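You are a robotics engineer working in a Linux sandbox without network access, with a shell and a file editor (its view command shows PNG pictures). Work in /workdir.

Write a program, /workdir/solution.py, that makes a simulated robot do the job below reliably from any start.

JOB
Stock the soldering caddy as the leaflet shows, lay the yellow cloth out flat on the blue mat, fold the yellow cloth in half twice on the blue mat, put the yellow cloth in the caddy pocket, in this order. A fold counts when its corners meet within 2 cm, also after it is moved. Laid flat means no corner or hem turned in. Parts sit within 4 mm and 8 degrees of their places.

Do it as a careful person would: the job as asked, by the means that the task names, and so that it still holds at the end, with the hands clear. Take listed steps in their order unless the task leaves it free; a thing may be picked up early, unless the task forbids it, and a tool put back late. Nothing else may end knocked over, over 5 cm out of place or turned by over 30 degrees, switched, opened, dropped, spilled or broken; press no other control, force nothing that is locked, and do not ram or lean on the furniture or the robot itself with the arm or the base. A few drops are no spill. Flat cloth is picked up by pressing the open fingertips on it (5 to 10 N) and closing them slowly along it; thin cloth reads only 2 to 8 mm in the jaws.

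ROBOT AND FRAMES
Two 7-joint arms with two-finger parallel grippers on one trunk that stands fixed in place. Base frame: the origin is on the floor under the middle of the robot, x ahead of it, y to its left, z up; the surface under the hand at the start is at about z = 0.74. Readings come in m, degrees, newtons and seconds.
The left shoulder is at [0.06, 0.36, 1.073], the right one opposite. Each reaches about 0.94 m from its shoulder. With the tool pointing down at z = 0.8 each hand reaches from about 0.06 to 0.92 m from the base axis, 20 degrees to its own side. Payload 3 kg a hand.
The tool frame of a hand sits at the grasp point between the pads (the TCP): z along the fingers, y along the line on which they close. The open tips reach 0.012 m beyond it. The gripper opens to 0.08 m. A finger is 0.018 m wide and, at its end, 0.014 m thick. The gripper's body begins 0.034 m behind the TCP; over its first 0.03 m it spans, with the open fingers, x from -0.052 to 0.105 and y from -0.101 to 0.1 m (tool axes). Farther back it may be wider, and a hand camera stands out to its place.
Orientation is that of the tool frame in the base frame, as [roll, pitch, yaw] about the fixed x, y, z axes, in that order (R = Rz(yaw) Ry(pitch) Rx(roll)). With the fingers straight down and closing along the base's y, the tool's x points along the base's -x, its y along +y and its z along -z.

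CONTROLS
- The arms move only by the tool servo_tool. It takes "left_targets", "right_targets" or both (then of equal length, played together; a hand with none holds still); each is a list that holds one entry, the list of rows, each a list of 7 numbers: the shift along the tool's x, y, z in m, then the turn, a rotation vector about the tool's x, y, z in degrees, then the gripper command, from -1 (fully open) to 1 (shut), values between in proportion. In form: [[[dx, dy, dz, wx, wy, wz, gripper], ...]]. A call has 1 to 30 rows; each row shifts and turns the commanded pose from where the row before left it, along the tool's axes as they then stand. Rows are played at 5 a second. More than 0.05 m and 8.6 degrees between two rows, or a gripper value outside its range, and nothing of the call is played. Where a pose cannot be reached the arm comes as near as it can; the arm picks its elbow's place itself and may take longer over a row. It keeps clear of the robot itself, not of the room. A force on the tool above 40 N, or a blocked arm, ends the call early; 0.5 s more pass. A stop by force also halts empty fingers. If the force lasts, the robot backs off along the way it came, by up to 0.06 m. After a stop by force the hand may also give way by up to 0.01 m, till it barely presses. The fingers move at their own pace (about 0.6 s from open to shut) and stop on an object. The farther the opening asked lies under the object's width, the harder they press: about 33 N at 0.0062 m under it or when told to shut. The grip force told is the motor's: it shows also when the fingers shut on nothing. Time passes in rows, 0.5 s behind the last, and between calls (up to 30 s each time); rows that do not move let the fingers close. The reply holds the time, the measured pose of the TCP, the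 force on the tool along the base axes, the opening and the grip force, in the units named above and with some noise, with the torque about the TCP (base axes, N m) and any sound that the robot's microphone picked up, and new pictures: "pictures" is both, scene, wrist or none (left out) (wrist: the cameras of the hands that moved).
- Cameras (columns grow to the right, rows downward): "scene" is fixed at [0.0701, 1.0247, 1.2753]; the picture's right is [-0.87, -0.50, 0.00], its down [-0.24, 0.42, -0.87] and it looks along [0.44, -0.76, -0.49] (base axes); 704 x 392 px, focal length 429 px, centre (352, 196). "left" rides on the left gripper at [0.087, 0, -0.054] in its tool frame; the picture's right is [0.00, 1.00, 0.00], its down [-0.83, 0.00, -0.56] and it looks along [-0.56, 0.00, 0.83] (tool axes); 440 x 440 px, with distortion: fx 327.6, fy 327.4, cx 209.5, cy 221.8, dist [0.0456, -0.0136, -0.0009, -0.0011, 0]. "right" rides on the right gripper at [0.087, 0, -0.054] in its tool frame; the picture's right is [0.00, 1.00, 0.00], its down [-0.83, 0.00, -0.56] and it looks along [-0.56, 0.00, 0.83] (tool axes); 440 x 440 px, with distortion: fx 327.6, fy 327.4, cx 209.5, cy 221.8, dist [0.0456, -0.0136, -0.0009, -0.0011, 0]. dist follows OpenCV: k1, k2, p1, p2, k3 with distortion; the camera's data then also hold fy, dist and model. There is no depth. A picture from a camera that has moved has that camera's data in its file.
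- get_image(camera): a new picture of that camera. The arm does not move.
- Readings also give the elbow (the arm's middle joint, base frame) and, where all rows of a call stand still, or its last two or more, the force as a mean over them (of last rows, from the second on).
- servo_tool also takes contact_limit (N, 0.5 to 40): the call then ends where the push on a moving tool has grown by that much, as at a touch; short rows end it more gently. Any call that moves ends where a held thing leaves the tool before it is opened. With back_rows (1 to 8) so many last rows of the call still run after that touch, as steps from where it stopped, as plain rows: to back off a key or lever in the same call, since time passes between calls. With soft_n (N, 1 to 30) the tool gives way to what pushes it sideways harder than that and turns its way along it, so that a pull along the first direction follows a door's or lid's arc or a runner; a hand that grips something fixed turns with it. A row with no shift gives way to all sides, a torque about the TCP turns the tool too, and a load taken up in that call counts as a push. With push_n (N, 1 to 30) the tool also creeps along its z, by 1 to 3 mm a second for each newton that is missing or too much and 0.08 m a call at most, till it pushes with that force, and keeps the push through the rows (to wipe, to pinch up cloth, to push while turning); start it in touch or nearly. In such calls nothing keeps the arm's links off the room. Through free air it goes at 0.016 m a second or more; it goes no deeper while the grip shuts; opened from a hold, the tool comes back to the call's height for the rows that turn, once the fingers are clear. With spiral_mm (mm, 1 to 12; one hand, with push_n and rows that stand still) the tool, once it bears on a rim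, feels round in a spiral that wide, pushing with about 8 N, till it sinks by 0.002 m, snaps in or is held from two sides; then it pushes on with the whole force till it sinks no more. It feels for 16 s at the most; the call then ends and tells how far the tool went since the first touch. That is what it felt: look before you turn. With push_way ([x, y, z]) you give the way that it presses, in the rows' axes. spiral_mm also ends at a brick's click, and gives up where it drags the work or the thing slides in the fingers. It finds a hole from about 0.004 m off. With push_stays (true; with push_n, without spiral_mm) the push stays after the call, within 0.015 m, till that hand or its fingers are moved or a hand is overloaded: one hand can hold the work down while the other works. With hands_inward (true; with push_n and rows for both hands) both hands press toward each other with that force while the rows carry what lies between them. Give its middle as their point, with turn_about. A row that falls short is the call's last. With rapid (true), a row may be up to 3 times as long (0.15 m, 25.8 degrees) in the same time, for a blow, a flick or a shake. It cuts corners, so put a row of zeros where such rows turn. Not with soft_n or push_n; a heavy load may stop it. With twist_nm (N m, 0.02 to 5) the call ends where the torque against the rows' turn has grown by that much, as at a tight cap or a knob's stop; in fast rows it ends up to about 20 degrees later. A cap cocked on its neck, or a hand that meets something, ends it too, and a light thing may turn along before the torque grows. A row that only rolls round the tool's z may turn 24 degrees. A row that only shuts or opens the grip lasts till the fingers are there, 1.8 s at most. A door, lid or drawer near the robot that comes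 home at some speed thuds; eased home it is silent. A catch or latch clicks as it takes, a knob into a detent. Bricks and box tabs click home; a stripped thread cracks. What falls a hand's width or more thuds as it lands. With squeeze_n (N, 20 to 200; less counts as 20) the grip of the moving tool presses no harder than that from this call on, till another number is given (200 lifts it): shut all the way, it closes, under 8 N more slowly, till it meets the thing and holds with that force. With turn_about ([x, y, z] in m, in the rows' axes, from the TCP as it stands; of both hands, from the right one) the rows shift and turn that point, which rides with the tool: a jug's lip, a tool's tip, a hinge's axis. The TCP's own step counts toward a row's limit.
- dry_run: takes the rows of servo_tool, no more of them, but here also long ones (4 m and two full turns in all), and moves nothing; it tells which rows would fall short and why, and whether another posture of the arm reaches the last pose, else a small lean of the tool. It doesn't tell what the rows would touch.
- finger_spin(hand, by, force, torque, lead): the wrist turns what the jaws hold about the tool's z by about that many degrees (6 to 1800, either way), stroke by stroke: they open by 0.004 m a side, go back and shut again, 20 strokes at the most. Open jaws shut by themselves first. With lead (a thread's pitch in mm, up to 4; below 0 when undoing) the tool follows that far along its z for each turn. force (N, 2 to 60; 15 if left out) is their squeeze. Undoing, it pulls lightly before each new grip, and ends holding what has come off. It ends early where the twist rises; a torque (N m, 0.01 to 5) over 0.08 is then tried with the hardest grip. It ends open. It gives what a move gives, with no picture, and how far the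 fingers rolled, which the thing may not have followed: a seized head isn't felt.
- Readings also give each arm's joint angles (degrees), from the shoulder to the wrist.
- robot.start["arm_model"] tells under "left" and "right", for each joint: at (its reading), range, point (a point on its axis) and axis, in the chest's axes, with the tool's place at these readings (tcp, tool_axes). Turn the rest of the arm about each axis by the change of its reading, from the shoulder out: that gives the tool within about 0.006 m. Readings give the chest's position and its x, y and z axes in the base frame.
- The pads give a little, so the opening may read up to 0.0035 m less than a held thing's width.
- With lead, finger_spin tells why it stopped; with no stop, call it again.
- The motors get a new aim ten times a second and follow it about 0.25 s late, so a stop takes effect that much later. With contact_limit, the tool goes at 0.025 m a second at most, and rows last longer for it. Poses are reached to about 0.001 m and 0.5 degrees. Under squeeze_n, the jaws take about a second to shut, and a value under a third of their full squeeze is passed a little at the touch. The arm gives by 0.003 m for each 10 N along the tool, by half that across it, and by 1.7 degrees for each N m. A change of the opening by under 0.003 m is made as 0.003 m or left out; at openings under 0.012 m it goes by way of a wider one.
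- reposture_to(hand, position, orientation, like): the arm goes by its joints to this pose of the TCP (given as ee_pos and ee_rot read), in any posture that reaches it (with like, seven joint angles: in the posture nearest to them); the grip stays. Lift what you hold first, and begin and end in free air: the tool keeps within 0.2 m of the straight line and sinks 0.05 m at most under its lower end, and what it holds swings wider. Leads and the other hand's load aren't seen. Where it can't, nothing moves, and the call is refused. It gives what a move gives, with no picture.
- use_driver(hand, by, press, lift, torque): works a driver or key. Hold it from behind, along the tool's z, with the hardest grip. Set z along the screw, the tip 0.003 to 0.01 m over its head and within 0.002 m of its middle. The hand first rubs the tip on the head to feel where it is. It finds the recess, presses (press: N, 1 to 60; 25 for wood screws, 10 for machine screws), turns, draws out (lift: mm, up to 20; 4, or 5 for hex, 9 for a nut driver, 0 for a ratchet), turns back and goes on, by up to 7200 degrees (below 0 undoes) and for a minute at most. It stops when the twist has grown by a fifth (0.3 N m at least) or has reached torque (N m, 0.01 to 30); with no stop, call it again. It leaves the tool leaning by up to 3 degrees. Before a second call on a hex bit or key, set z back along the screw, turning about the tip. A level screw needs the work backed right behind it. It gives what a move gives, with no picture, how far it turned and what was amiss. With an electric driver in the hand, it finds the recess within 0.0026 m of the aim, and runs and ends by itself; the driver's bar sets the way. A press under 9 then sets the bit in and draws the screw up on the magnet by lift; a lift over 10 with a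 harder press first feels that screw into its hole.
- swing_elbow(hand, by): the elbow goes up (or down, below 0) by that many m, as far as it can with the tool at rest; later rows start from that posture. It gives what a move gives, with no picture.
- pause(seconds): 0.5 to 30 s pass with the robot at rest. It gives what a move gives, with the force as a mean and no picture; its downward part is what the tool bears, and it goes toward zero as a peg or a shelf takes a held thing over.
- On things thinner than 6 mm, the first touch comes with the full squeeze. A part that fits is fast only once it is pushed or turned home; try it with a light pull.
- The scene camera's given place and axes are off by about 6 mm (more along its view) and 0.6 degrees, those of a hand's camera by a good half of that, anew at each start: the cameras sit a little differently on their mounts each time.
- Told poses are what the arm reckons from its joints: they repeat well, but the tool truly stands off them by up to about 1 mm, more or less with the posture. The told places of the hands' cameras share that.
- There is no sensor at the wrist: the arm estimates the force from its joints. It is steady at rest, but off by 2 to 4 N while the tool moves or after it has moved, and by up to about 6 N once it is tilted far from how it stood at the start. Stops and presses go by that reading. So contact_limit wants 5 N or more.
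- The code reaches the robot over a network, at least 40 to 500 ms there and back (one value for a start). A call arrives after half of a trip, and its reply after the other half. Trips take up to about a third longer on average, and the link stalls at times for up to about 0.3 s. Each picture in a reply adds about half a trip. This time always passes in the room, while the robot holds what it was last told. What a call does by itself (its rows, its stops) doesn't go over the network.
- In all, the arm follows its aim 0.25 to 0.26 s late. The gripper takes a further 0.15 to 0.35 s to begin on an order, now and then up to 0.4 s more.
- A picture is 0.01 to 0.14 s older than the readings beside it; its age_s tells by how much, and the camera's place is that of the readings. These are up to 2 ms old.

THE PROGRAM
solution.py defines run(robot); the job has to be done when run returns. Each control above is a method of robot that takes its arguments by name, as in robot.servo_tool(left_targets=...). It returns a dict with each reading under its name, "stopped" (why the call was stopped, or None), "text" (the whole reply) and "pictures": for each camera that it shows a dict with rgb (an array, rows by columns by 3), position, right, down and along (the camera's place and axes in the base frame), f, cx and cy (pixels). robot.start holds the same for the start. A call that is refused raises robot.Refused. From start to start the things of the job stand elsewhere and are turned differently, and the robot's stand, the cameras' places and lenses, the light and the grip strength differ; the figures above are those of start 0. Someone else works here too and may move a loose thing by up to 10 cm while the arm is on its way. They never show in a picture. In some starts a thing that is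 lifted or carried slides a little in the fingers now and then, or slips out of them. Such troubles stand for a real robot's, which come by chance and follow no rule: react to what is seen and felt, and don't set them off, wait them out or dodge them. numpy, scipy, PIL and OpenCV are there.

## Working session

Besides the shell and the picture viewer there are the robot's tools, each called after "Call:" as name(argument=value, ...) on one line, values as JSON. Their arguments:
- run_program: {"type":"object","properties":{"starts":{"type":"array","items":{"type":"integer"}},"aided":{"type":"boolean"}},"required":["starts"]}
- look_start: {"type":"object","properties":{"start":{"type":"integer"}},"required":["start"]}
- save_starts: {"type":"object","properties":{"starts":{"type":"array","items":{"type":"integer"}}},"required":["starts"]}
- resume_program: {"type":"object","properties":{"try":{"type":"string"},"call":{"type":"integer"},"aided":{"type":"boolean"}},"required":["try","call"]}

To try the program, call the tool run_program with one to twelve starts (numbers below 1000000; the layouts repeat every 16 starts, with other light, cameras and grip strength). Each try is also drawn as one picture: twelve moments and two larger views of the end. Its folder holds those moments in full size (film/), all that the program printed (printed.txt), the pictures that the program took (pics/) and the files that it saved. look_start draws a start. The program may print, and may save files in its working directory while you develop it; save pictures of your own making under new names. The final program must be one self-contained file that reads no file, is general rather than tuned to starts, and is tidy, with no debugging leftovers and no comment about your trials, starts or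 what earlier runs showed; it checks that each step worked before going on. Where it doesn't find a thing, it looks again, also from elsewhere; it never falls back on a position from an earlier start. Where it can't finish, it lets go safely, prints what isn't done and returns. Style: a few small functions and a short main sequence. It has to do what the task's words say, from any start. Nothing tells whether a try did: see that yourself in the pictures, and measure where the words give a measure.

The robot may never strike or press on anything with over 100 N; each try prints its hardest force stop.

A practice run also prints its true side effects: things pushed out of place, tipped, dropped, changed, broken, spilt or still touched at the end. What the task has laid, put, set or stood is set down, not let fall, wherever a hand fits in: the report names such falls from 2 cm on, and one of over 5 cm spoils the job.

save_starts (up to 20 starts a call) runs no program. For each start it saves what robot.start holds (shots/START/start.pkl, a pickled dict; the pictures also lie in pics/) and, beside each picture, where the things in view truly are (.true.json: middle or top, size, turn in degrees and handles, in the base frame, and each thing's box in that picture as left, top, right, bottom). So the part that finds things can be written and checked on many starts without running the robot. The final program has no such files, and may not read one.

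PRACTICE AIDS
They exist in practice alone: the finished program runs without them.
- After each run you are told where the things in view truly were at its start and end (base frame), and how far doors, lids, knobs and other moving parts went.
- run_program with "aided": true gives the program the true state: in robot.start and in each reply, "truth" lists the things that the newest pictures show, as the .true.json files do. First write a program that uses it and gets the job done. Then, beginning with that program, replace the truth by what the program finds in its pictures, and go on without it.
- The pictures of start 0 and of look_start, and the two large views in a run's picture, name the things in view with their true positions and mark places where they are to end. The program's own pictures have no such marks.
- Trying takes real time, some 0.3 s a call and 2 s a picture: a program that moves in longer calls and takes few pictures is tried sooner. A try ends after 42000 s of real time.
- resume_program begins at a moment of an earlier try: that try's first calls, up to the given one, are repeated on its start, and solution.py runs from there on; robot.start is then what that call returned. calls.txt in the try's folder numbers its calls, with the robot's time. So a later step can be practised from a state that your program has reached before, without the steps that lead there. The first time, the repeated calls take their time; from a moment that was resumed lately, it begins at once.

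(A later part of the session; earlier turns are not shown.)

```bash
cd /workdir && python3 t_track.py 039 640 641 642 643 646 648 650 651 652 653 655 644 2>&1 | grep -v "carried\|down\|stack" | cut -c1-200; ./lc.sh 039 648 651 652 653 655 644 | sed 's/ \[a[^]]*\]//g; s/ short//g; s/\( ended\)\+/ ended/g' | cut -c1-300
```

```text
640 flat z NL FL FR NR [17, 1, 1, 14] | once far-near (along,across) [[5, 4], [1, 3]] z [23, 14, 12, 18]
     TWICE u,v,z [[1,-8,25],[7,3,17],[3,3,4],[-11,2,1]]
     TWICE u,v,z [[0,-8,26],[10,2,15],[5,2,1],[-16,4,1]]
641 flat z NL FL FR NR [1, 12, 1, 12] | once far-near (along,across) [[0, -1], [-5, 3]] z [2, 1, 2, 17]
     TWICE u,v,z [[0,3,5],[9,6,2],[9,4,1],[-18,-14,1]]
     POCKET u,v,z [[-4,6,17],[14,-4,16],[10,8,15],[-19,-10,15]]
641 flat z NL FL FR NR [15, 4, 10, 13] | once far-near (along,across) [[1, 12], [0, 4]] z [20, 6, 1, 18]
     TWICE u,v,z [[2,-9,24],[6,4,16],[-1,0,12],[-6,5,1]]
     POCKET u,v,z [[1,-9,39],[6,4,31],[-4,-1,26],[-3,5,15]]
642 flat z NL FL FR NR [8, 1, 1, 1] | once far-near (along,across) [[3, 0], [-3, -3]] z [10, 4, 7, 8]
642 flat z NL FL FR NR [12, 1, 1, 13] | once far-near (along,across) [[6, 4], [-4, 1]] z [15, 2, 11, 19]
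     TWICE u,v,z [[-1,-7,28],[16,10,8],[-2,4,1],[-14,-7,12]]
     POCKET u,v,z [[-12,26,34],[41,-32,41],[-25,-36,15],[-5,41,19]]
642 flat z NL FL FR NR [1, 2, 1, 18] | once far-near (along,across) [[-6, -6], [-11, 10]] z [12, 11, 9, 22]
643 flat z NL FL FR NR [5, 1, 1, 21] | once far-near (along,across) [[-2, 0], [-11, 4]] z [9, 7, 7, 24]
643 flat z NL FL FR NR [14, 15, 21, 6] | once far-near (along,across) [[12, 10], [1, -2]] z [16, 1, 1, 11]
     TWICE u,v,z [[-2,-11,25],[11,10,8],[5,-3,12],[-14,4,1]]
     POCKET u,v,z [[-13,-4,38],[12,4,30],[4,-8,30],[-4,9,15]]
646 flat z NL FL FR NR [11, 20, 17, 15] | once far-near (along,across) [[-16, -6], [-12, 11]] z [19, 1, 1, 21]
650 flat z NL FL FR NR [14, 1, 1, 12] | once far-near (along,across) [[-5, 0], [-4, 3]] z [14, 6, 1, 13]
     TWICE u,v,z [[5,-13,8],[3,10,10],[0,13,1],[-8,-9,1]]
     TWICE u,v,z [[0,1,16],[8,3,10],[4,8,1],[-12,-12,1]]
     POCKET u,v,z [[-10,8,30],[4,2,23],[2,4,15],[4,-14,15]]
651 flat z NL FL FR NR [1, 16, 6, 1] | once far-near (along,across) [[-1, 0], [-7, -1]] z [3, 1, 1, 5]
     TWICE u,v,z [[3,-9,9],[5,1,4],[3,7,5],[-11,0,1]]
     TWICE u,v,z [[3,-6,10],[5,0,4],[4,6,6],[-12,-1,1]]
651 flat z NL FL FR NR [17, 3, 1, 9] | once far-near (along,across) [[4, 14], [-1, 0]] z [19, 3, 5, 12]
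     TWICE u,v,z [[2,-22,25],[-6,24,7],[10,-2,1],[-6,0,1]]
652 flat z NL FL FR NR [3, 1, 3, 14] | once far-near (along,across) [[-6, -4], [-9, 0]] z [7, 4, 1, 18]
     TWICE u,v,z [[-2,3,6],[8,6,7],[8,3,1],[-15,-12,1]]
     TWICE u,v,z [[7,4,6],[7,5,4],[4,2,1],[-18,-11,1]]
653 flat z NL FL FR NR [5, 1, 1, 14] | once far-near (along,across) [[-2, 1], [-7, 1]] z [7, 3, 1, 14]
     TWICE u,v,z [[2,-3,11],[4,7,6],[2,5,1],[-8,-9,1]]
     POCKET u,v,z [[-6,7,24],[7,5,18],[3,4,15],[-3,-15,15]]
653 flat z NL FL FR NR [8, 6, 5, 14] | once far-near (along,across) [[-18, -1], [-3, 5]] z [33, 15, 1, 16]
     TWICE u,v,z [[6,-8,23],[-4,-1,21],[6,6,3],[-7,3,1]]
     TWICE u,v,z [[8,-8,21],[-2,0,18],[5,5,2],[-11,4,1]]
655 flat z NL FL FR NR [9, 1, 1, 6] | once far-near (along,across) [[-15, -13], [-7, 0]] z [12, 8, 6, 11]
     TWICE u,v,z [[8,21,13],[0,12,11],[-1,-20,1],[-7,-12,1]]
655 flat z NL FL FR NR [6, 1, 1, 15] | once far-near (along,across) [[-10, 0], [-10, 10]] z [15, 9, 7, 22]
== 648
0.25
0.25 SWr w4.2
0.33 P0.3 regrip w2.9/1.8 T148-178 N
0.47 P0.9 w1.8/2.4 T114-124 F
0.55 P1.8 w3.3/8.1 T150-148 F
0.71 P0.8 w2.2/2.6 T142-150 N
0.71 P0.2 w3.1/4.0 !force ended T174-186 ended N
0.7 SWr w2.4
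0.56 P0.4 w2.2/3.1 T198-242 F
0.54 P1.2 w3.5/3.1 ended T244-285 F
0.45 SWr w2.9
0.62 P0.6 !force FAILED
0.62 P0.5 w2.0/2.2 T199-232 F
0.48 SWr w2.4
0.38 P0.4 w3.3/2.6 T218-247 F
0.39 P-0.1 w2.9/2.9 T180-211 F
0.78 P1.3 w2.9/2.4 T145-151 F
0.59 P1.5 w6.2/2.6 T275-279 F
0.4 SWr w2.9
0.58 P0.7 !force FAILED
0.58 P-0.3 w3.3/2.6 T119-120 N
== 651
0.2
0.2 SWr w2.7
0.36 P0.4 !left w3.0/3.9 T181-197 N
0.46 P1.5 w3.9/3.0 T184-283 F
0.56 P1.8 w3.0/3.3 T146-157 F
0.73 P2.0 w3.9/2.7 T157-263 F
0.99 z1,16,6,1 s284 >0.99 z1,16,6,1 s284~ >0.99 z1,16,6,1 s285 rm35
   AIM off [4.7,1.4] len [285,295] z [1,16,1,6] w 0.044 open 0.99 w3.0/3.0 T256-262 ONCE gaps [2,8,289,290,296,297] z [3,1,1,5] folded? [1.7,1,1.5,0.9] missing [4,4,2,1] 1.006 lacks0 w4.8/2.4 T120-130 TWICE gaps [6,11,16,16,16,18] z [9,4,5,1] folded? [3.2,3.9,0.3,-0.7] missing [6,4,2,4] 1.012 w3.6/3
0.24 SWrtop w2.4
0.34 P0.5 !left w4.2/3.6 T181-270 F
0.7 P1.8 regrip !left w3.9/7.2 T134-156 F
0.66 P1.2 w3.9/3.0 T116-262 F
0.82 P2.0 w3.0/3.0 T200-248 F
0.97 z9,16,3,1 s276 >0.97 z9,16,3,1 s276~~ >0.98 z9,17,3,1 s278 rm59
   AIM off [-6.4,0.6] len [278,295] z [3,17,1,9] w 0.044 open 0.98 w2.4/3.0 T260-278 ONCE gaps [7,21,291,293,295,296] z [12,19,3,5] folded? [2.3,0.1,4.3,-0.9] missing [0,3,1,1] 1.005 lacks-2 w3.6/2.1 T119-128 TWICE gaps [16,25,31,33,33,50] z [1,25,7,1] folded? [5.2,18.1,5.4,7.2] missing [13,14,14,8]
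0.27 SWrtop regrip w0.0 FAILED
0.28 SWrtop w2.4
0.4 P0.6 !left w3.9/3.6 T187-238 F
== 652
0.29
0.29 SWr !left w4.0
0.55 P0.9 w3.2/1.8 T257-282 F
0.66 P1.9 w2.9/9.4 T208-212 F
0.98 z3,17,3,1 s279 >0.98 z3,17,3,1 s279~ >0.98 z3,14,3,1 s280 rm18
   AIM off [0.5,-0.4] len [294,292] z [1,3,14,3] w 0.044 open 0.98 w2.9/2.5 T250-253 ONCE gaps [8,19,285,291,293,299] z [1,18,7,4] folded? [4.7,1.7,-0.1,-0.1] missing [5,3,2,1] 1.002 lacks9 w4.3/2.2 T109-119 TWICE gaps [7,11,11,20,27,30] z [1,1,6,7] folded? [7.7,-1.3,4.4,-1.6] missing [11,4,2,5] 1.0
0.25 SWrtop w2.5
0.32 P0.3 w3.6/4.0 T226-236 F
0.38 P0.2 w3.2/1.8 T187-245 F
0.64 P1.7 w2.9/2.9 T189-189 F
0.85 P2.3 w2.9/2.5 T212-213 F
0.95 z1,14,12,13 s265 >0.95 z1,14,12,13 s265~ >0.95 z1,14,12,13 s265~ >0.95 z1,14,12,13 s265 rm32 P2.6 w2.9/3.2 T213-211 F
0.93 z1,1,8,1 s248 >0.93 z1,1,8,1 s248~ >0.94 z1,1,8,1 s250~ >0.94 z1,1,8,1 s252 rm8 P3.7 w3.2/4.3 T274-283 F
0.96 z14,21,10,13 s272 >0.96 z14,21,10,13 s272~ >0.96 z14,21,10,13 s272~ >0.96 z14,21,10,13 s272 rm14 P2.9 w3.6/3.2 T258-260 F
== 653
0.27
0.27 SWr w3.3
0.35 P0.1 w4.8/3.3 ended T169-214 F
0.42 P1.1 !left !left w3.0/11.1 T213-247 F
0.86 z2,6,8,2 s174 P3.0 !left w7.8/3.0 T252-279 F
1.0 z5,1,1,14 s285 >1.0 z5,1,1,14 s285~ >1.0 z5,1,1,14 s285 rm22
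   AIM off [0.2,-2.4] len [296,292] z [1,5,14,1] w 0.044 open 1.0 w3.0/2.6 T252-252 ONCE gaps [5,15,288,290,295,297] z [7,3,1,14] folded? [0.6,2.5,-0.2,0.9] missing [4,5,2,1] 0.998 lacks-2 w4.4/5.2 T117-126 TWICE gaps [6,12,13,15,17,21] z [11,6,1,1] folded? [4.8,1.6,4.4,-0.3] missing [7,3,3,5] 1.025
0.27 FETCH w3.3
0.38 SWltop w2.2
0.35 P0.0 w4.4/3.3 T121-160 F
0.68 P2.3 w3.7/3.0 T245-279 F
0.97 z8,14,5,6 s285 >0.97 z8,14,5,6 s285~ >0.97 z8,14,5,6 s285 rm26
   AIM off [2.3,-1.2] len [292,285] z [8,6,14,5] w 0.044 open 0.97 w3.0/2.6 T252-269 ONCE gaps [16,25,271,274,290,294] z [33,16,1,15] folded? [4.2,-1,3.1,-1.3] missing [4,4,1,1] 0.997 lacks0 w4.8/2.6 T118-129 TWICE gaps [12,13,20,22,24,27] z [23,1,3,21] folded? [4.5,-0.4,1.1,-0.8] missing [6,6,3,4] 
0.25 SWrtop regrip w4.1
0.4 P0.6 w5.2/4.1 T180-228 F
0.94 z11,12,29,11 s238 >0.94 z11,12,29,11 s238~~~ >0.97 z11,11,10,5 s281~ >0.97 z11,11,10,5 s281 rm-9 P4.0 w3.0/2.6 T279-282 F
== 655
0.31
0.31 SWr w4.2
0.36 P0.2 w3.5/3.8 T198-201 F
0.49 P2.0 !left w2.6/10.6 T249-277 F
0.96 z1,7,9,1 s280 >0.96 z1,7,9,1 s280~~ >0.98 z1,6,9,1 s278 rm34
   AIM off [8.8,1.4] len [278,294] z [9,1,6,1] w 0.044 open 0.98 w2.2/2.2 T251-249 ONCE gaps [9,20,274,281,289,296] z [6,11,12,8] folded? [2.9,0.9,-0.3,-1.4] missing [5,0,1,2] 0.974 lacks-3 w6.4/2.2 T114-124 TWICE gaps [10,13,27,33,38,43] z [1,1,13,11] folded? [7.7,15.8,11.9,9.9] missing [7,3,18,11]
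0.29 SWr w3.5
0.29 SWr w3.2
0.36 P0.7 w3.5/3.2 T185-223 F
0.37 P0.6 w3.8/3.5 ended T227-259 F
0.47 SWltop w2.2
0.38 P0.7 !left w2.2/2.6 T195-218 F
0.91 z18,1,1,12 s258 >0.91 z18,1,1,12 s258~~ >0.93 z18,1,1,11 s262~ >0.94 z19,1,1,11 s266 rm13 P2.8 w3.5/2.9 T266-267 F
0.99 z1,15,6,1 s285 >0.99 z1,15,6,1 s285~~ >0.99 z1,15,6,1 s287 rm38
   AIM off [-0.1,-5] len [294,287] z [6,1,15,1] w 0.044 open 0.99 w2.9/2.6 T254-253 ONCE gaps [12,21,284,294,294,304] z [7,22,15,9] folded? [5.5,4.2,1,-0.5] missing [2,5,3,1] 1.005 lacks4 !force w2.2/2.6 FAILED
0.46 SWrtop regrip w2.2
0.32 P0.4 w2.6/2.9 T153-247 F
0.82 P2.2 w3.2/2.6 T256-267 F
== 644
0.32
0.32 P0.0 w4.3/7.7 T164-279 F
0.47 P1.7 w2.9/3.6 T190-199 F
0.75 P1.3 !force FAILED
0.75 P0.6 w2.4/3.6 T185-187 N
0.75 SWr !force FAILED
0.75 P-0.2 w2.6/2.9 T119-134 N
0.61 P0.6 w4.1/4.8 T135-144 N
0.67 SWr w3.6
0.65 P-0.2 regrip w4.1/1.9 T127-149 !force N
0.52 P0.7 !force FAILED
0.52 SWr !left w3.6
0.38 P-0.0 w2.9/2.9 T169-193 F
0.42 P0.3 w2.2/3.8 T198-213 F
0.57 P0.4 w2.4/2.4 T230-280 F
0.52 P0.2 w3.6/4.1 T202-222 !force !force N
0.22 SWr !left w5.3
0.34 P-0.0 w2.6/2.2 T192-257 !force !force F
0.29 SWr !force FAILED
0.29 SWr !force FAILED
0.3 SWr w6.5
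0.37 P0.4 !force FAILED
0.37 P0.3 !force w3.6/3.8 T194-244 !force !force F
```

```bash
cd /workdir; ls; ls src exp | head -120; wc -l src/*.py
```

```text
__pycache__
b.sh
build.sh
exp
fake.py
lc.sh
lg.sh
lr.sh
m.py
mp.py
off.py
pics
pk.py
runs
seq.py
shots
solution.py
src
start0
t_box.py
t_caddy0.py
t_cal.py
t_cls.py
t_col.py
t_corner.py
t_dbg.py
t_dry.py
t_dry2.py
t_ear.py
t_find.py
t_flaw.py
t_fold.py
t_hov.py
t_once.py
t_ops.py
t_pin.py
t_place.py
t_plan.py
t_plan2.py
t_plan3.py
t_pocket.py
t_prof.py
t_rel.py
t_res.py
t_seq.py
t_shear.py
t_shear2.py
t_smoke.py
t_top.py
t_track.py
t_train.py
t_train2.py
t_why.py
t_zoom.py
top.py
v
exp:
dbg.py
e1.py
e10.py
e11.py
e12.py
e13.py
e14.py
e15.py
e16.py
e17.py
e18.py
e19.py
e2.py
e20.py
e21.py
e22.py
e23.py
e24.py
e3.py
e4.py
e5.py
e6.py
e7.py
e8.py
e9.py
r1.py
r2.py
r3.py
r4.py
r5.py
r6.py
r7.py
res.py
sol_039.py

src:
a_core.py
b_view.py
b_view_old.py
c_bench.py
c_bench_old.py
c_parts.py
core0.py
d_bench.py
d_find.py
d_stock.py
e_cloth.py
e_shape.py
e_shape_028.py
e_shape_033.py
e_shape_038.py
f_cloth.py
f_cloth_021.py
f_cloth_024.py
f_cloth_028.py
f_cloth_033.py
f_cloth_038.py
g_main.py
view0.py
   303 src/a_core.py
   116 src/b_view.py
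    52 src/b_view_old.py
    31 src/c_bench.py
    31 src/c_bench_old.py
    99 src/c_parts.py
    96 src/core0.py
    87 src/d_bench.py
   148 src/d_find.py
   351 src/d_stock.py
   285 src/e_cloth.py
   126 src/e_shape.py
    77 src/e_shape_028.py
    93 src/e_shape_033.py
   120 src/e_shape_038.py
   528 src/f_cloth.py
   256 src/f_cloth_021.py
   317 src/f_cloth_024.py
   356 src/f_cloth_028.py
   368 src/f_cloth_033.py
   474 src/f_cloth_038.py
    21 src/g_main.py
    34 src/view0.py
  4369 total
```

```bash
cd /workdir; cat src/a_core.py; cat src/b_view.py
```

```text
import itertools

import cv2
import numpy as np
from scipy import ndimage
from scipy.optimize import least_squares
from scipy.spatial import ConvexHull
from scipy.spatial.transform import Rotation

HANDS = ("left", "right")
SHOULDER = {"left": np.array([0.06, 0.36, 1.073]), "right": np.array([0.06, -0.36, 1.073])}
LENS = np.array([0.087, 0.0, -0.054])
UP = np.array([0.0, 0.0, 1.0])
DOWN = np.diag([-1.0, 1.0, -1.0])
MAT = 0.74


class Unfinished(Exception):
    """The job can't be taken any further."""


# ---------------------------------------------------------------- geometry

def unit(v):
    return np.asarray(v, float) / max(np.linalg.norm(v), 1e-12)


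def norm(v):
    return np.linalg.norm(v, axis=-1)


def turn(axis, degrees):
    return Rotation.from_rotvec(unit(axis) * degrees, degrees=True).as_matrix()


def swing(a, b):
    """The least turn that takes one unit vector to another."""
    return turn(np.cross(a, b), np.degrees(np.arctan2(norm(np.cross(a, b)), a @ b)))


def heading(v):
    return np.degrees(np.arctan2(v[1], v[0]))


def toward(degrees):
    return np.array([np.cos(np.radians(degrees)), np.sin(np.radians(degrees))])


def across(v):
    """The level vector a quarter turn to the left of v."""
    return np.array([-v[1], v[0]])


def nearest(angle, to, period=360):
    return to + (angle - to + period / 2) % period - period / 2


def above(xy, height):
    return np.array([xy[0], xy[1], MAT + height])


def compose(a, b):
    """A pose given in the axes of another; a pose is a place and axes."""
    return a[0] + a[1] @ b[0], a[1] @ b[1]


def inverse(pose):
    return -pose[0] @ pose[1], pose[1].T


def shifted(pose, x):
    return pose[0] + x[:3], Rotation.from_rotvec(x[3:]).as_matrix() @ pose[1]


def placed(points, pose):
    return pose[0] + points @ pose[1].T


def raised(pose, by):
    return pose[0] + UP * by, pose[1]


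def angle_between(R, S):
    return np.degrees(Rotation.from_matrix(S.T @ R).magnitude())


def tool(yaw=0.0, pitch=0.0):
    """Fingers down and turned by yaw; a pitch above 0 swings the tips to the camera's side."""
    return turn(UP, yaw) @ turn([0, 1, 0], pitch) @ DOWN


def leaned(R, way, degrees):
    """R with the fingertips swung toward a level direction."""
    return turn([way[1], -way[0], 0], degrees) @ R


def easy_yaw(hand, p):
    """The yaw at which the last wrist joint is in the middle of its range."""
    return heading(p[:2] - SHOULDER[hand][:2]) + (-45 if hand == "left" else 45)


def reach_left(hand, p, R=DOWN):
    """How far inside the arm's reach a pose lies (below 0: outside)."""
    wrist = p - 0.21 * R[:, 2] - SHOULDER[hand]
    return min(0.718 - np.hypot(norm(wrist[:2]) - 0.088, wrist[2]), norm(wrist[:2]) - 0.315)


def in_reach(hand, p, R):
    """The pose, leaned as little as the arm needs to get there."""
    out = unit(p[:2] - SHOULDER[hand][:2])
    tries = (leaned(R, out, lean) for lean in sorted(range(-40, 42, 2), key=abs))
    return p, next((S for S in tries if reach_left(hand, p, S) > 0.004), R)


def tip_depth(R, opening):
    """How far the fingertips reach below the TCP."""
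    return abs(R[2]) @ [0.009, opening / 2 + 0.014, 0.012]


def box(low, high):
    return np.array(list(itertools.product(*zip(low, high))), float)


def circle(radius, z):
    return np.c_[toward(np.arange(0, 360, 10)).T * radius, np.full(36, z)]


def fingers(opening):
    """The corners of both fingers in the tool's axes."""
    side = [(0, 0.012), (0.014, 0.012), (0.027, -0.016), (0.027, -0.034), (0, -0.034)]
    return np.array([[(x, s * (opening / 2 + y), z) for y, z in side for x in (-0.01, 0.01)] for s in (1, -1)])


PALM = [box((-0.023, -0.102, -0.045), (0.023, 0.102, -0.034)), box((-0.03, -0.102, -0.11), (0.03, 0.102, -0.045)),
        box((-0.052, -0.017, -0.088), (0, 0.017, -0.046)), box((0, -0.016, -0.085), (0.116, 0.016, -0.048)),
        np.r_[circle(0.05, -0.27)[::3], circle(0.05, -0.1)[::3]]]


def forearm(hand, p, R):
    """Where the elbow and the wrist are when the elbow is up."""
    shoulder, z = SHOULDER[hand], R[:, 2]
    top = p - 0.21 * z
    wrist = top - 0.088 * unit(top - shoulder - (top - shoulder) @ z * z)
    way, far = unit(wrist - shoulder), norm(wrist - shoulder)
    part = (far ** 2 + 0.327 ** 2 - 0.393 ** 2) / (2 * far)
    return shoulder + part * way + np.sqrt(max(0.327 ** 2 - part ** 2, 0)) * unit(UP - way[2] * way), wrist


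def wrist_bend(hand, p, R):
    """The angle between forearm and tool; the wrist flails where it is small."""
    elbow, wrist = forearm(hand, p, R)
    return np.degrees(np.arccos(unit(wrist - elbow) @ R[:, 2]))


def arm_balls(hand, p, R):
    """Balls (middles, radii) that cover the forearm and the hand."""
    body = np.array([[0, 0, -0.21], [0, 0, -0.15], [0, 0.07, -0.07], [0, -0.07, -0.07], [-0.02, 0, -0.07], [0.095, 0, -0.067]])
    return np.r_[np.linspace(*forearm(hand, p, R), 7), placed(body, (p, R))], np.array([0.06] * 8 + [0.05, 0.032, 0.032, 0.032, 0.022])


def arms_apart(left, right):
    """The clearance between the arms at two poses."""
    (a, r), (b, s) = arm_balls("left", *left), arm_balls("right", *right)
    return (norm(a[:, None] - b) - r[:, None] - s).min()


# ---------------------------------------------------------------- moving

def split(hand, p, R):
    """A pose as place, lean and yaw, in which straight paths stay clear of the wrist's limits."""
    axis = np.cross(-UP, R[:, 2])
    lean = unit(axis) * np.degrees(np.arctan2(norm(axis), -R[2, 2]))
    flat = Rotation.from_rotvec(-lean, degrees=True).as_matrix() @ R @ DOWN
    return np.r_[p, lean[:2], nearest(heading(flat[:, 0]), easy_yaw(hand, p))]


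def join(a):
    return a[:3], Rotation.from_rotvec([a[3], a[4], 0], degrees=True).as_matrix() @ tool(a[5])


class Rig:
    """The robot, moved by poses in the base frame."""

    def __init__(self, robot):
        self.robot, self.now = robot, robot.start
        self.opening = {hand: min(self.width(hand), 0.08) for hand in HANDS}
        self.mount = {hand: np.zeros(6) for hand in HANDS}

    def pose(self, hand):
        angles = self.now[hand + "_ee_rot"]
        return np.array(self.now[hand + "_ee_pos"]), Rotation.from_euler("xyz", angles, degrees=True).as_matrix()

    def width(self, hand):
        return self.now[hand + "_grip_width"]

    def view(self, hand):
        reply = self.robot.get_image(camera=hand)
        note_truth(reply)  #DEV
        p, R = self.pose(hand)
        return View(reply["pictures"][hand], self.mount[hand], p + fingers(self.width(hand)) @ R.T)

    def rows(self, hand, track):
        (p, R), rows = self.pose(hand), []
        for q, S, opening in track:
            spin = Rotation.from_matrix(R.T @ S).as_rotvec(degrees=True)
            rows.append([float(v) for v in (*R.T @ (q - p), *spin, np.clip(1 - opening / 0.04, -1, 1))])
            p, R = q, S
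        return [rows]

    def rows_done(self, tracks):
        """How far a call for both hands got; it ends at a row that falls short."""
        off = sum(np.array([norm(p - self.pose(h)[0]) + angle_between(R, self.pose(h)[1]) / 1000 for p, R, _ in track[:30]])
                  for h, track in tracks.items())
        if off[-1] > 0.012: log("  ENDED", self.now["t"], len(off) - np.argmin(off[::-1]), len(off), off.min())  #DEV
        return len(off) - (np.argmin(off[::-1]) if off[-1] > 0.012 else 0)

    def play(self, tracks, **options):
        """Plays one (place, axes, opening) per row and hand; tells why it was stopped, if it was."""
        for call in range(10):
            if not all(self.is_at(h, *track[0][:2], 0.0499, 8.5) for h, track in tracks.items()):
                bridge = self.tracks({h: track[:1] for h, track in tracks.items()}, 0.2)
                tracks = {h: [*bridge[h], *track[1:]] for h, track in tracks.items()}
                log("  LAG", self.now["t"], len(bridge[next(iter(bridge))]))  #DEV
            self.now = self.robot.servo_tool(**{h + "_targets": self.rows(h, track[:30]) for h, track in tracks.items()}, **options)
            done = self.rows_done(tracks) if len(tracks) > 1 and not self.now["stopped"] and "push_n" not in options else 30
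            self.opening.update({h: track[:done][-1][2] for h, track in tracks.items()})
            tracks = {h: track[done:] for h, track in tracks.items()}
            note_truth(self.now)  #DEV
            if self.now["stopped"]: log("  STOP", self.now["t"], self.now["stopped"][:150])  #DEV
            if self.now["stopped"] or not any(tracks.values()):
                break
        return self.now["stopped"]

    def tracks(self, ways, speed):
        """Rows through each hand's goals (place, axes or None[, opening]), the hands keeping step."""
        at = {h: np.r_[split(h, *self.pose(h)), self.opening[h]] for h in ways}
        tracks = {h: [] for h in ways}
        for goals in zip(*ways.values()):
            to = {h: np.r_[np.r_[g[0], at[h][3:6]] if g[1] is None else split(h, *g[:2]), g[2] if g[2:] else at[h][6]]
                  for h, g in zip(ways, goals)}
            steps = max(max(norm((to[h] - at[h])[:3]) * 5 / speed, norm((to[h] - at[h])[3:6]) / 7, 1) for h in ways)
            for s, h in itertools.product(np.linspace(0, 1, int(np.ceil(steps)) + 1)[1:], ways):
                a = at[h] + s * (to[h] - at[h])
                tracks[h].append((*join(a), a[6]))
            at = to
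        return tracks

    def move(self, ways, speed=0.2, **options):
        return self.play(self.tracks(ways, speed), **options)

    def is_at(self, hand, p, R, gap=0.003, degrees=1.5):
        q, S = self.pose(hand)
        return norm(q - p) < gap and angle_between(R, S) < degrees

    def go(self, ways, speed=0.24):
        """Moves through free air and makes up for what fell short; tells whether the hands got there."""
        ends = {h: [track[-1]] for h, track in self.tracks(ways, speed).items()}
        for attempt in range(3):
            if self.move(ends if attempt else ways, speed):
                return False
            if all(self.is_at(h, *ends[h][0][:2]) for h in ends):
                return True
            log("  SHORT", self.now["t"], {h: np.round(split(h, *self.pose(h)) - split(h, *ends[h][0][:2]), 3).tolist() for h in ends})  #DEV
        return False

    def can_reach(self, ways):
        """Whether the arms get through the goals, each other and their own limits counted."""
        tracks = {h: track[(len(track) - 1) % 4::4] for h, track in self.tracks(ways, 0.24).items()}
        try:
            text = self.robot.dry_run(**{h + "_targets": self.rows(h, track[-30:]) for h, track in tracks.items()})["text"]
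        except self.robot.Refused as why:
            log("  REFUSED", why)  #DEV
            return False
        if "every row is in reach" not in text: log("  dry", text[:400].replace("\n", " "))  #DEV
        return "every row is in reach" in text

    def unwind(self, hand, goal=None):
        """Brings an elbow that has swung aside back up, or a stuck arm to its goal; the hand must be in free air."""
        angles, (p, R) = self.now[hand + "_joint angles"], goal or self.pose(hand)
        if abs(angles[2]) < 25 and (abs(angles[4]) < 25 or R[2, 2] > -0.95) and self.is_at(hand, p, R, 0.02, 8):
            return
        side, out = 1 if hand == "right" else -1, heading(p[:2] - SHOULDER[hand][:2])
        like = [side * out, 0, 0, 120, 0, 60, side * (out - split(hand, p, R)[5])]
        try:
            self.now = self.robot.reposture_to(hand=hand, position=p.tolist(), like=[float(a) for a in like],
                                               orientation=Rotation.from_matrix(R).as_euler("xyz", degrees=True).tolist())
            log("  unwind", hand, angles, self.now[hand + "_joint angles"])  #DEV
        except self.robot.Refused as why:
            log("  unwind refused", why)  #DEV
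            pass

    def travel(self, hand, p, R):
        """Takes the empty hand to a pose high over the bench, keeping it off its shoulder."""
        here, out = self.pose(hand)[0], self.pose(hand)[0] - SHOULDER[hand]
        clear = here + np.r_[unit(out[:2]) * max(0.42 - norm(out[:2]), 0), max(MAT + 0.16 - here[2], 0)]
        self.go({hand: [(clear, None)] * bool(norm(clear - here) > 0.01) + [(p, R, 0.08)]})
        self.unwind(hand, (p, R))

    def lift(self, hands, height):
        """Takes the hands straight up to at least this height over the mat."""
        self.move({h: [(np.maximum(self.pose(h)[0], [-9, -9, MAT + height]), None)] for h in hands})


# ---------------------------------------------------------------- seeing

class View:
    """A hand camera's picture; mount corrects the camera's told place (shift and turn, in its own axes)."""

    def __init__(self, shot, mount, fingers=()):
        self.shot, self.fingers = shot, fingers
        self.rgb = cv2.GaussianBlur(shot["rgb"].astype(np.float32), (0, 0), 0.6)
        self.K = np.array([[shot["f"], 0, shot["cx"]], [0, shot.get("fy", shot["f"]), shot["cy"]], [0, 0, 1]])
        self.dist = np.array(shot.get("dist", np.zeros(5)), float)
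        self.aim(mount)

    def aim(self, mount):
        told = np.c_[self.shot["right"], self.shot["down"], self.shot["along"]]
        self.R = (Rotation.from_matrix(told) * Rotation.from_rotvec(mount[3:])).as_matrix()
        self.at = self.shot["position"] + told @ mount[:3]

    def pixels(self, points):
        c = (points - self.at) @ self.R
        x, y = (np.clip(c[..., i] / np.maximum(c[..., 2], 1e-6), -1.5, 1.5) for i in (0, 1))
        k1, k2, p1, p2, _ = self.dist
        r2 = x * x + y * y
        gain = 1 + r2 * (k1 + k2 * r2)
        u = x * gain + 2 * p1 * x * y + p2 * (r2 + 2 * x * x)
        v = y * gain + p1 * (r2 + 2 * y * y) + 2 * p2 * x * y
        return np.stack([u * self.K[0, 0] + self.K[0, 2], v * self.K[1, 1] + self.K[1, 2]], -1)

    def on_level(self, pixels, z):
        flat = cv2.undistortPoints(np.array(pixels, float).reshape(-1, 1, 2), self.K, self.dist)[:, 0]
        rays = np.c_[flat, np.ones(len(flat))] @ self.R.T
        return self.at + rays * ((z - self.at[2]) / rays[:, 2:])

    def scale(self, point):
        """Pixels a metre at a point."""
        return self.K[0, 0] / max((point - self.at) @ self.R[:, 2], 0.05)

    def covered_by(self, solids, wider=0):
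        """The pixels behind convex solids, each given by its corners."""
        mask = np.zeros(self.rgb.shape[:2], np.uint8)
        for corners in solids:
            cv2.fillConvexPoly(mask, cv2.convexHull(np.int32(self.pixels(corners) * 16)), 1, shift=4)
        return cv2.dilate(mask, np.ones((2 * wider + 1,) * 2)) > 0


def camera_at(place, yaw=0.0, pitch=34.0):
    """The tool pose that puts the hand's camera at a place; at the usual pitch it looks straight down."""
    R = tool(yaw, pitch)
    return place - R @ LENS, R


def sample(image, pixels, outside=0.0):
    """An image's values at an array of pixels."""
    image, places = np.float32(image), np.float32(pixels).reshape(-1, pixels.shape[-2], 2)
    values = cv2.remap(image, places, None, cv2.INTER_LINEAR, borderValue=(outside,) * 3)
    return values.reshape(pixels.shape[:-1] + image.shape[2:])


def blurred(mask, sigma):
    return cv2.GaussianBlur(np.float32(mask), (0, 0), sigma)


def yellow(view):
    r, g, b = view.rgb.transpose(2, 0, 1)
    return (np.minimum(r, g) - b > 0.35 * r + 4) & (g > 0.62 * r) & (r > 0.9 * g)


def blue(view):
    r, g, b = view.rgb.transpose(2, 0, 1)
    return (b > 1.15 * r + 3) & (g > r)


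def outline(view, solids):
    """Points round the silhouette of convex solids, with their outward normals in the picture."""
    points, normals = [], []
    for corners in solids:
        pixels = view.pixels(corners)
        hull = cv2.convexHull(np.float32(pixels), returnPoints=False)[:, 0]
        hull = np.r_[hull, hull[0]]
        sides = np.diff(pixels[hull], axis=0)
        along = np.r_[0, np.cumsum(norm(sides))]
        steps = np.linspace(0, along[-1], int(min(along[-1] / 3, 90)) + 3)[1:-1]
        points.append(np.stack([np.interp(steps, along, c) for c in corners[hull].T], 1))
        sides = sides[np.searchsorted(along, steps) - 1]
        normals.append(sides[:, ::-1] * [1, -1] / norm(sides)[:, None])
    points, normals = np.vstack(points), np.vstack(normals)
    outer = sample(view.covered_by(solids), view.pixels(points) + 2 * normals) < 0.5
    return points[outer], normals[outer]


def edges(view, inside, solids, reach):
    """Where the picture has the solids' outline: its points, their true pixels, the normals and weights."""
    points, normals = outline(view, solids)
    if len(points):
        seen = ~np.isnan(sample(inside, view.pixels(points), np.nan))
        points, normals = points[seen], normals[seen]
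    if not len(points):
        return points, normals, normals, np.zeros(0)
    steps, start = np.arange(-reach - 2, reach + 2.1, 0.5), view.pixels(points)
    lines = start[:, None] + normals[:, None] * steps[:, None]
    rgb, inside, steps = sample(view.rgb, lines), sample(inside, lines, np.nan), steps[4:-4]
    gate = np.nan_to_num(np.clip(inside[:, :-8] - inside[:, 8:], 0, 1))
    sharp = norm(rgb[:, 5:-3] - rgb[:, 3:-5]) * gate
    best = steps[np.argmax(sharp * np.exp(-(steps / reach) ** 2 / 2), 1)]
    peak = (sharp * (abs(steps - best[:, None]) < 1.6)) ** 3 + 1e-9
    shifts = peak @ steps / peak.sum(1)
    return points, start + normals * shifts[:, None], normals, np.clip(peak.max(1) ** (1 / 3) / 15 - 0.15, 0, 1)


def misfit(view, points, pixels, normals, weights):
    return ((view.pixels(points) - pixels) * normals).sum(1) * weights


def best_fit(misfits, x, reach):
    """The numbers (in units of how far they may be off) that leave the least misfit, stray edges aside."""
    soft = max(reach / 5, 0.4)
    return least_squares(lambda x: np.r_[np.arcsinh(np.concatenate(misfits(x)) / soft) * soft, x], x, max_nfev=8, diff_step=None).x
```

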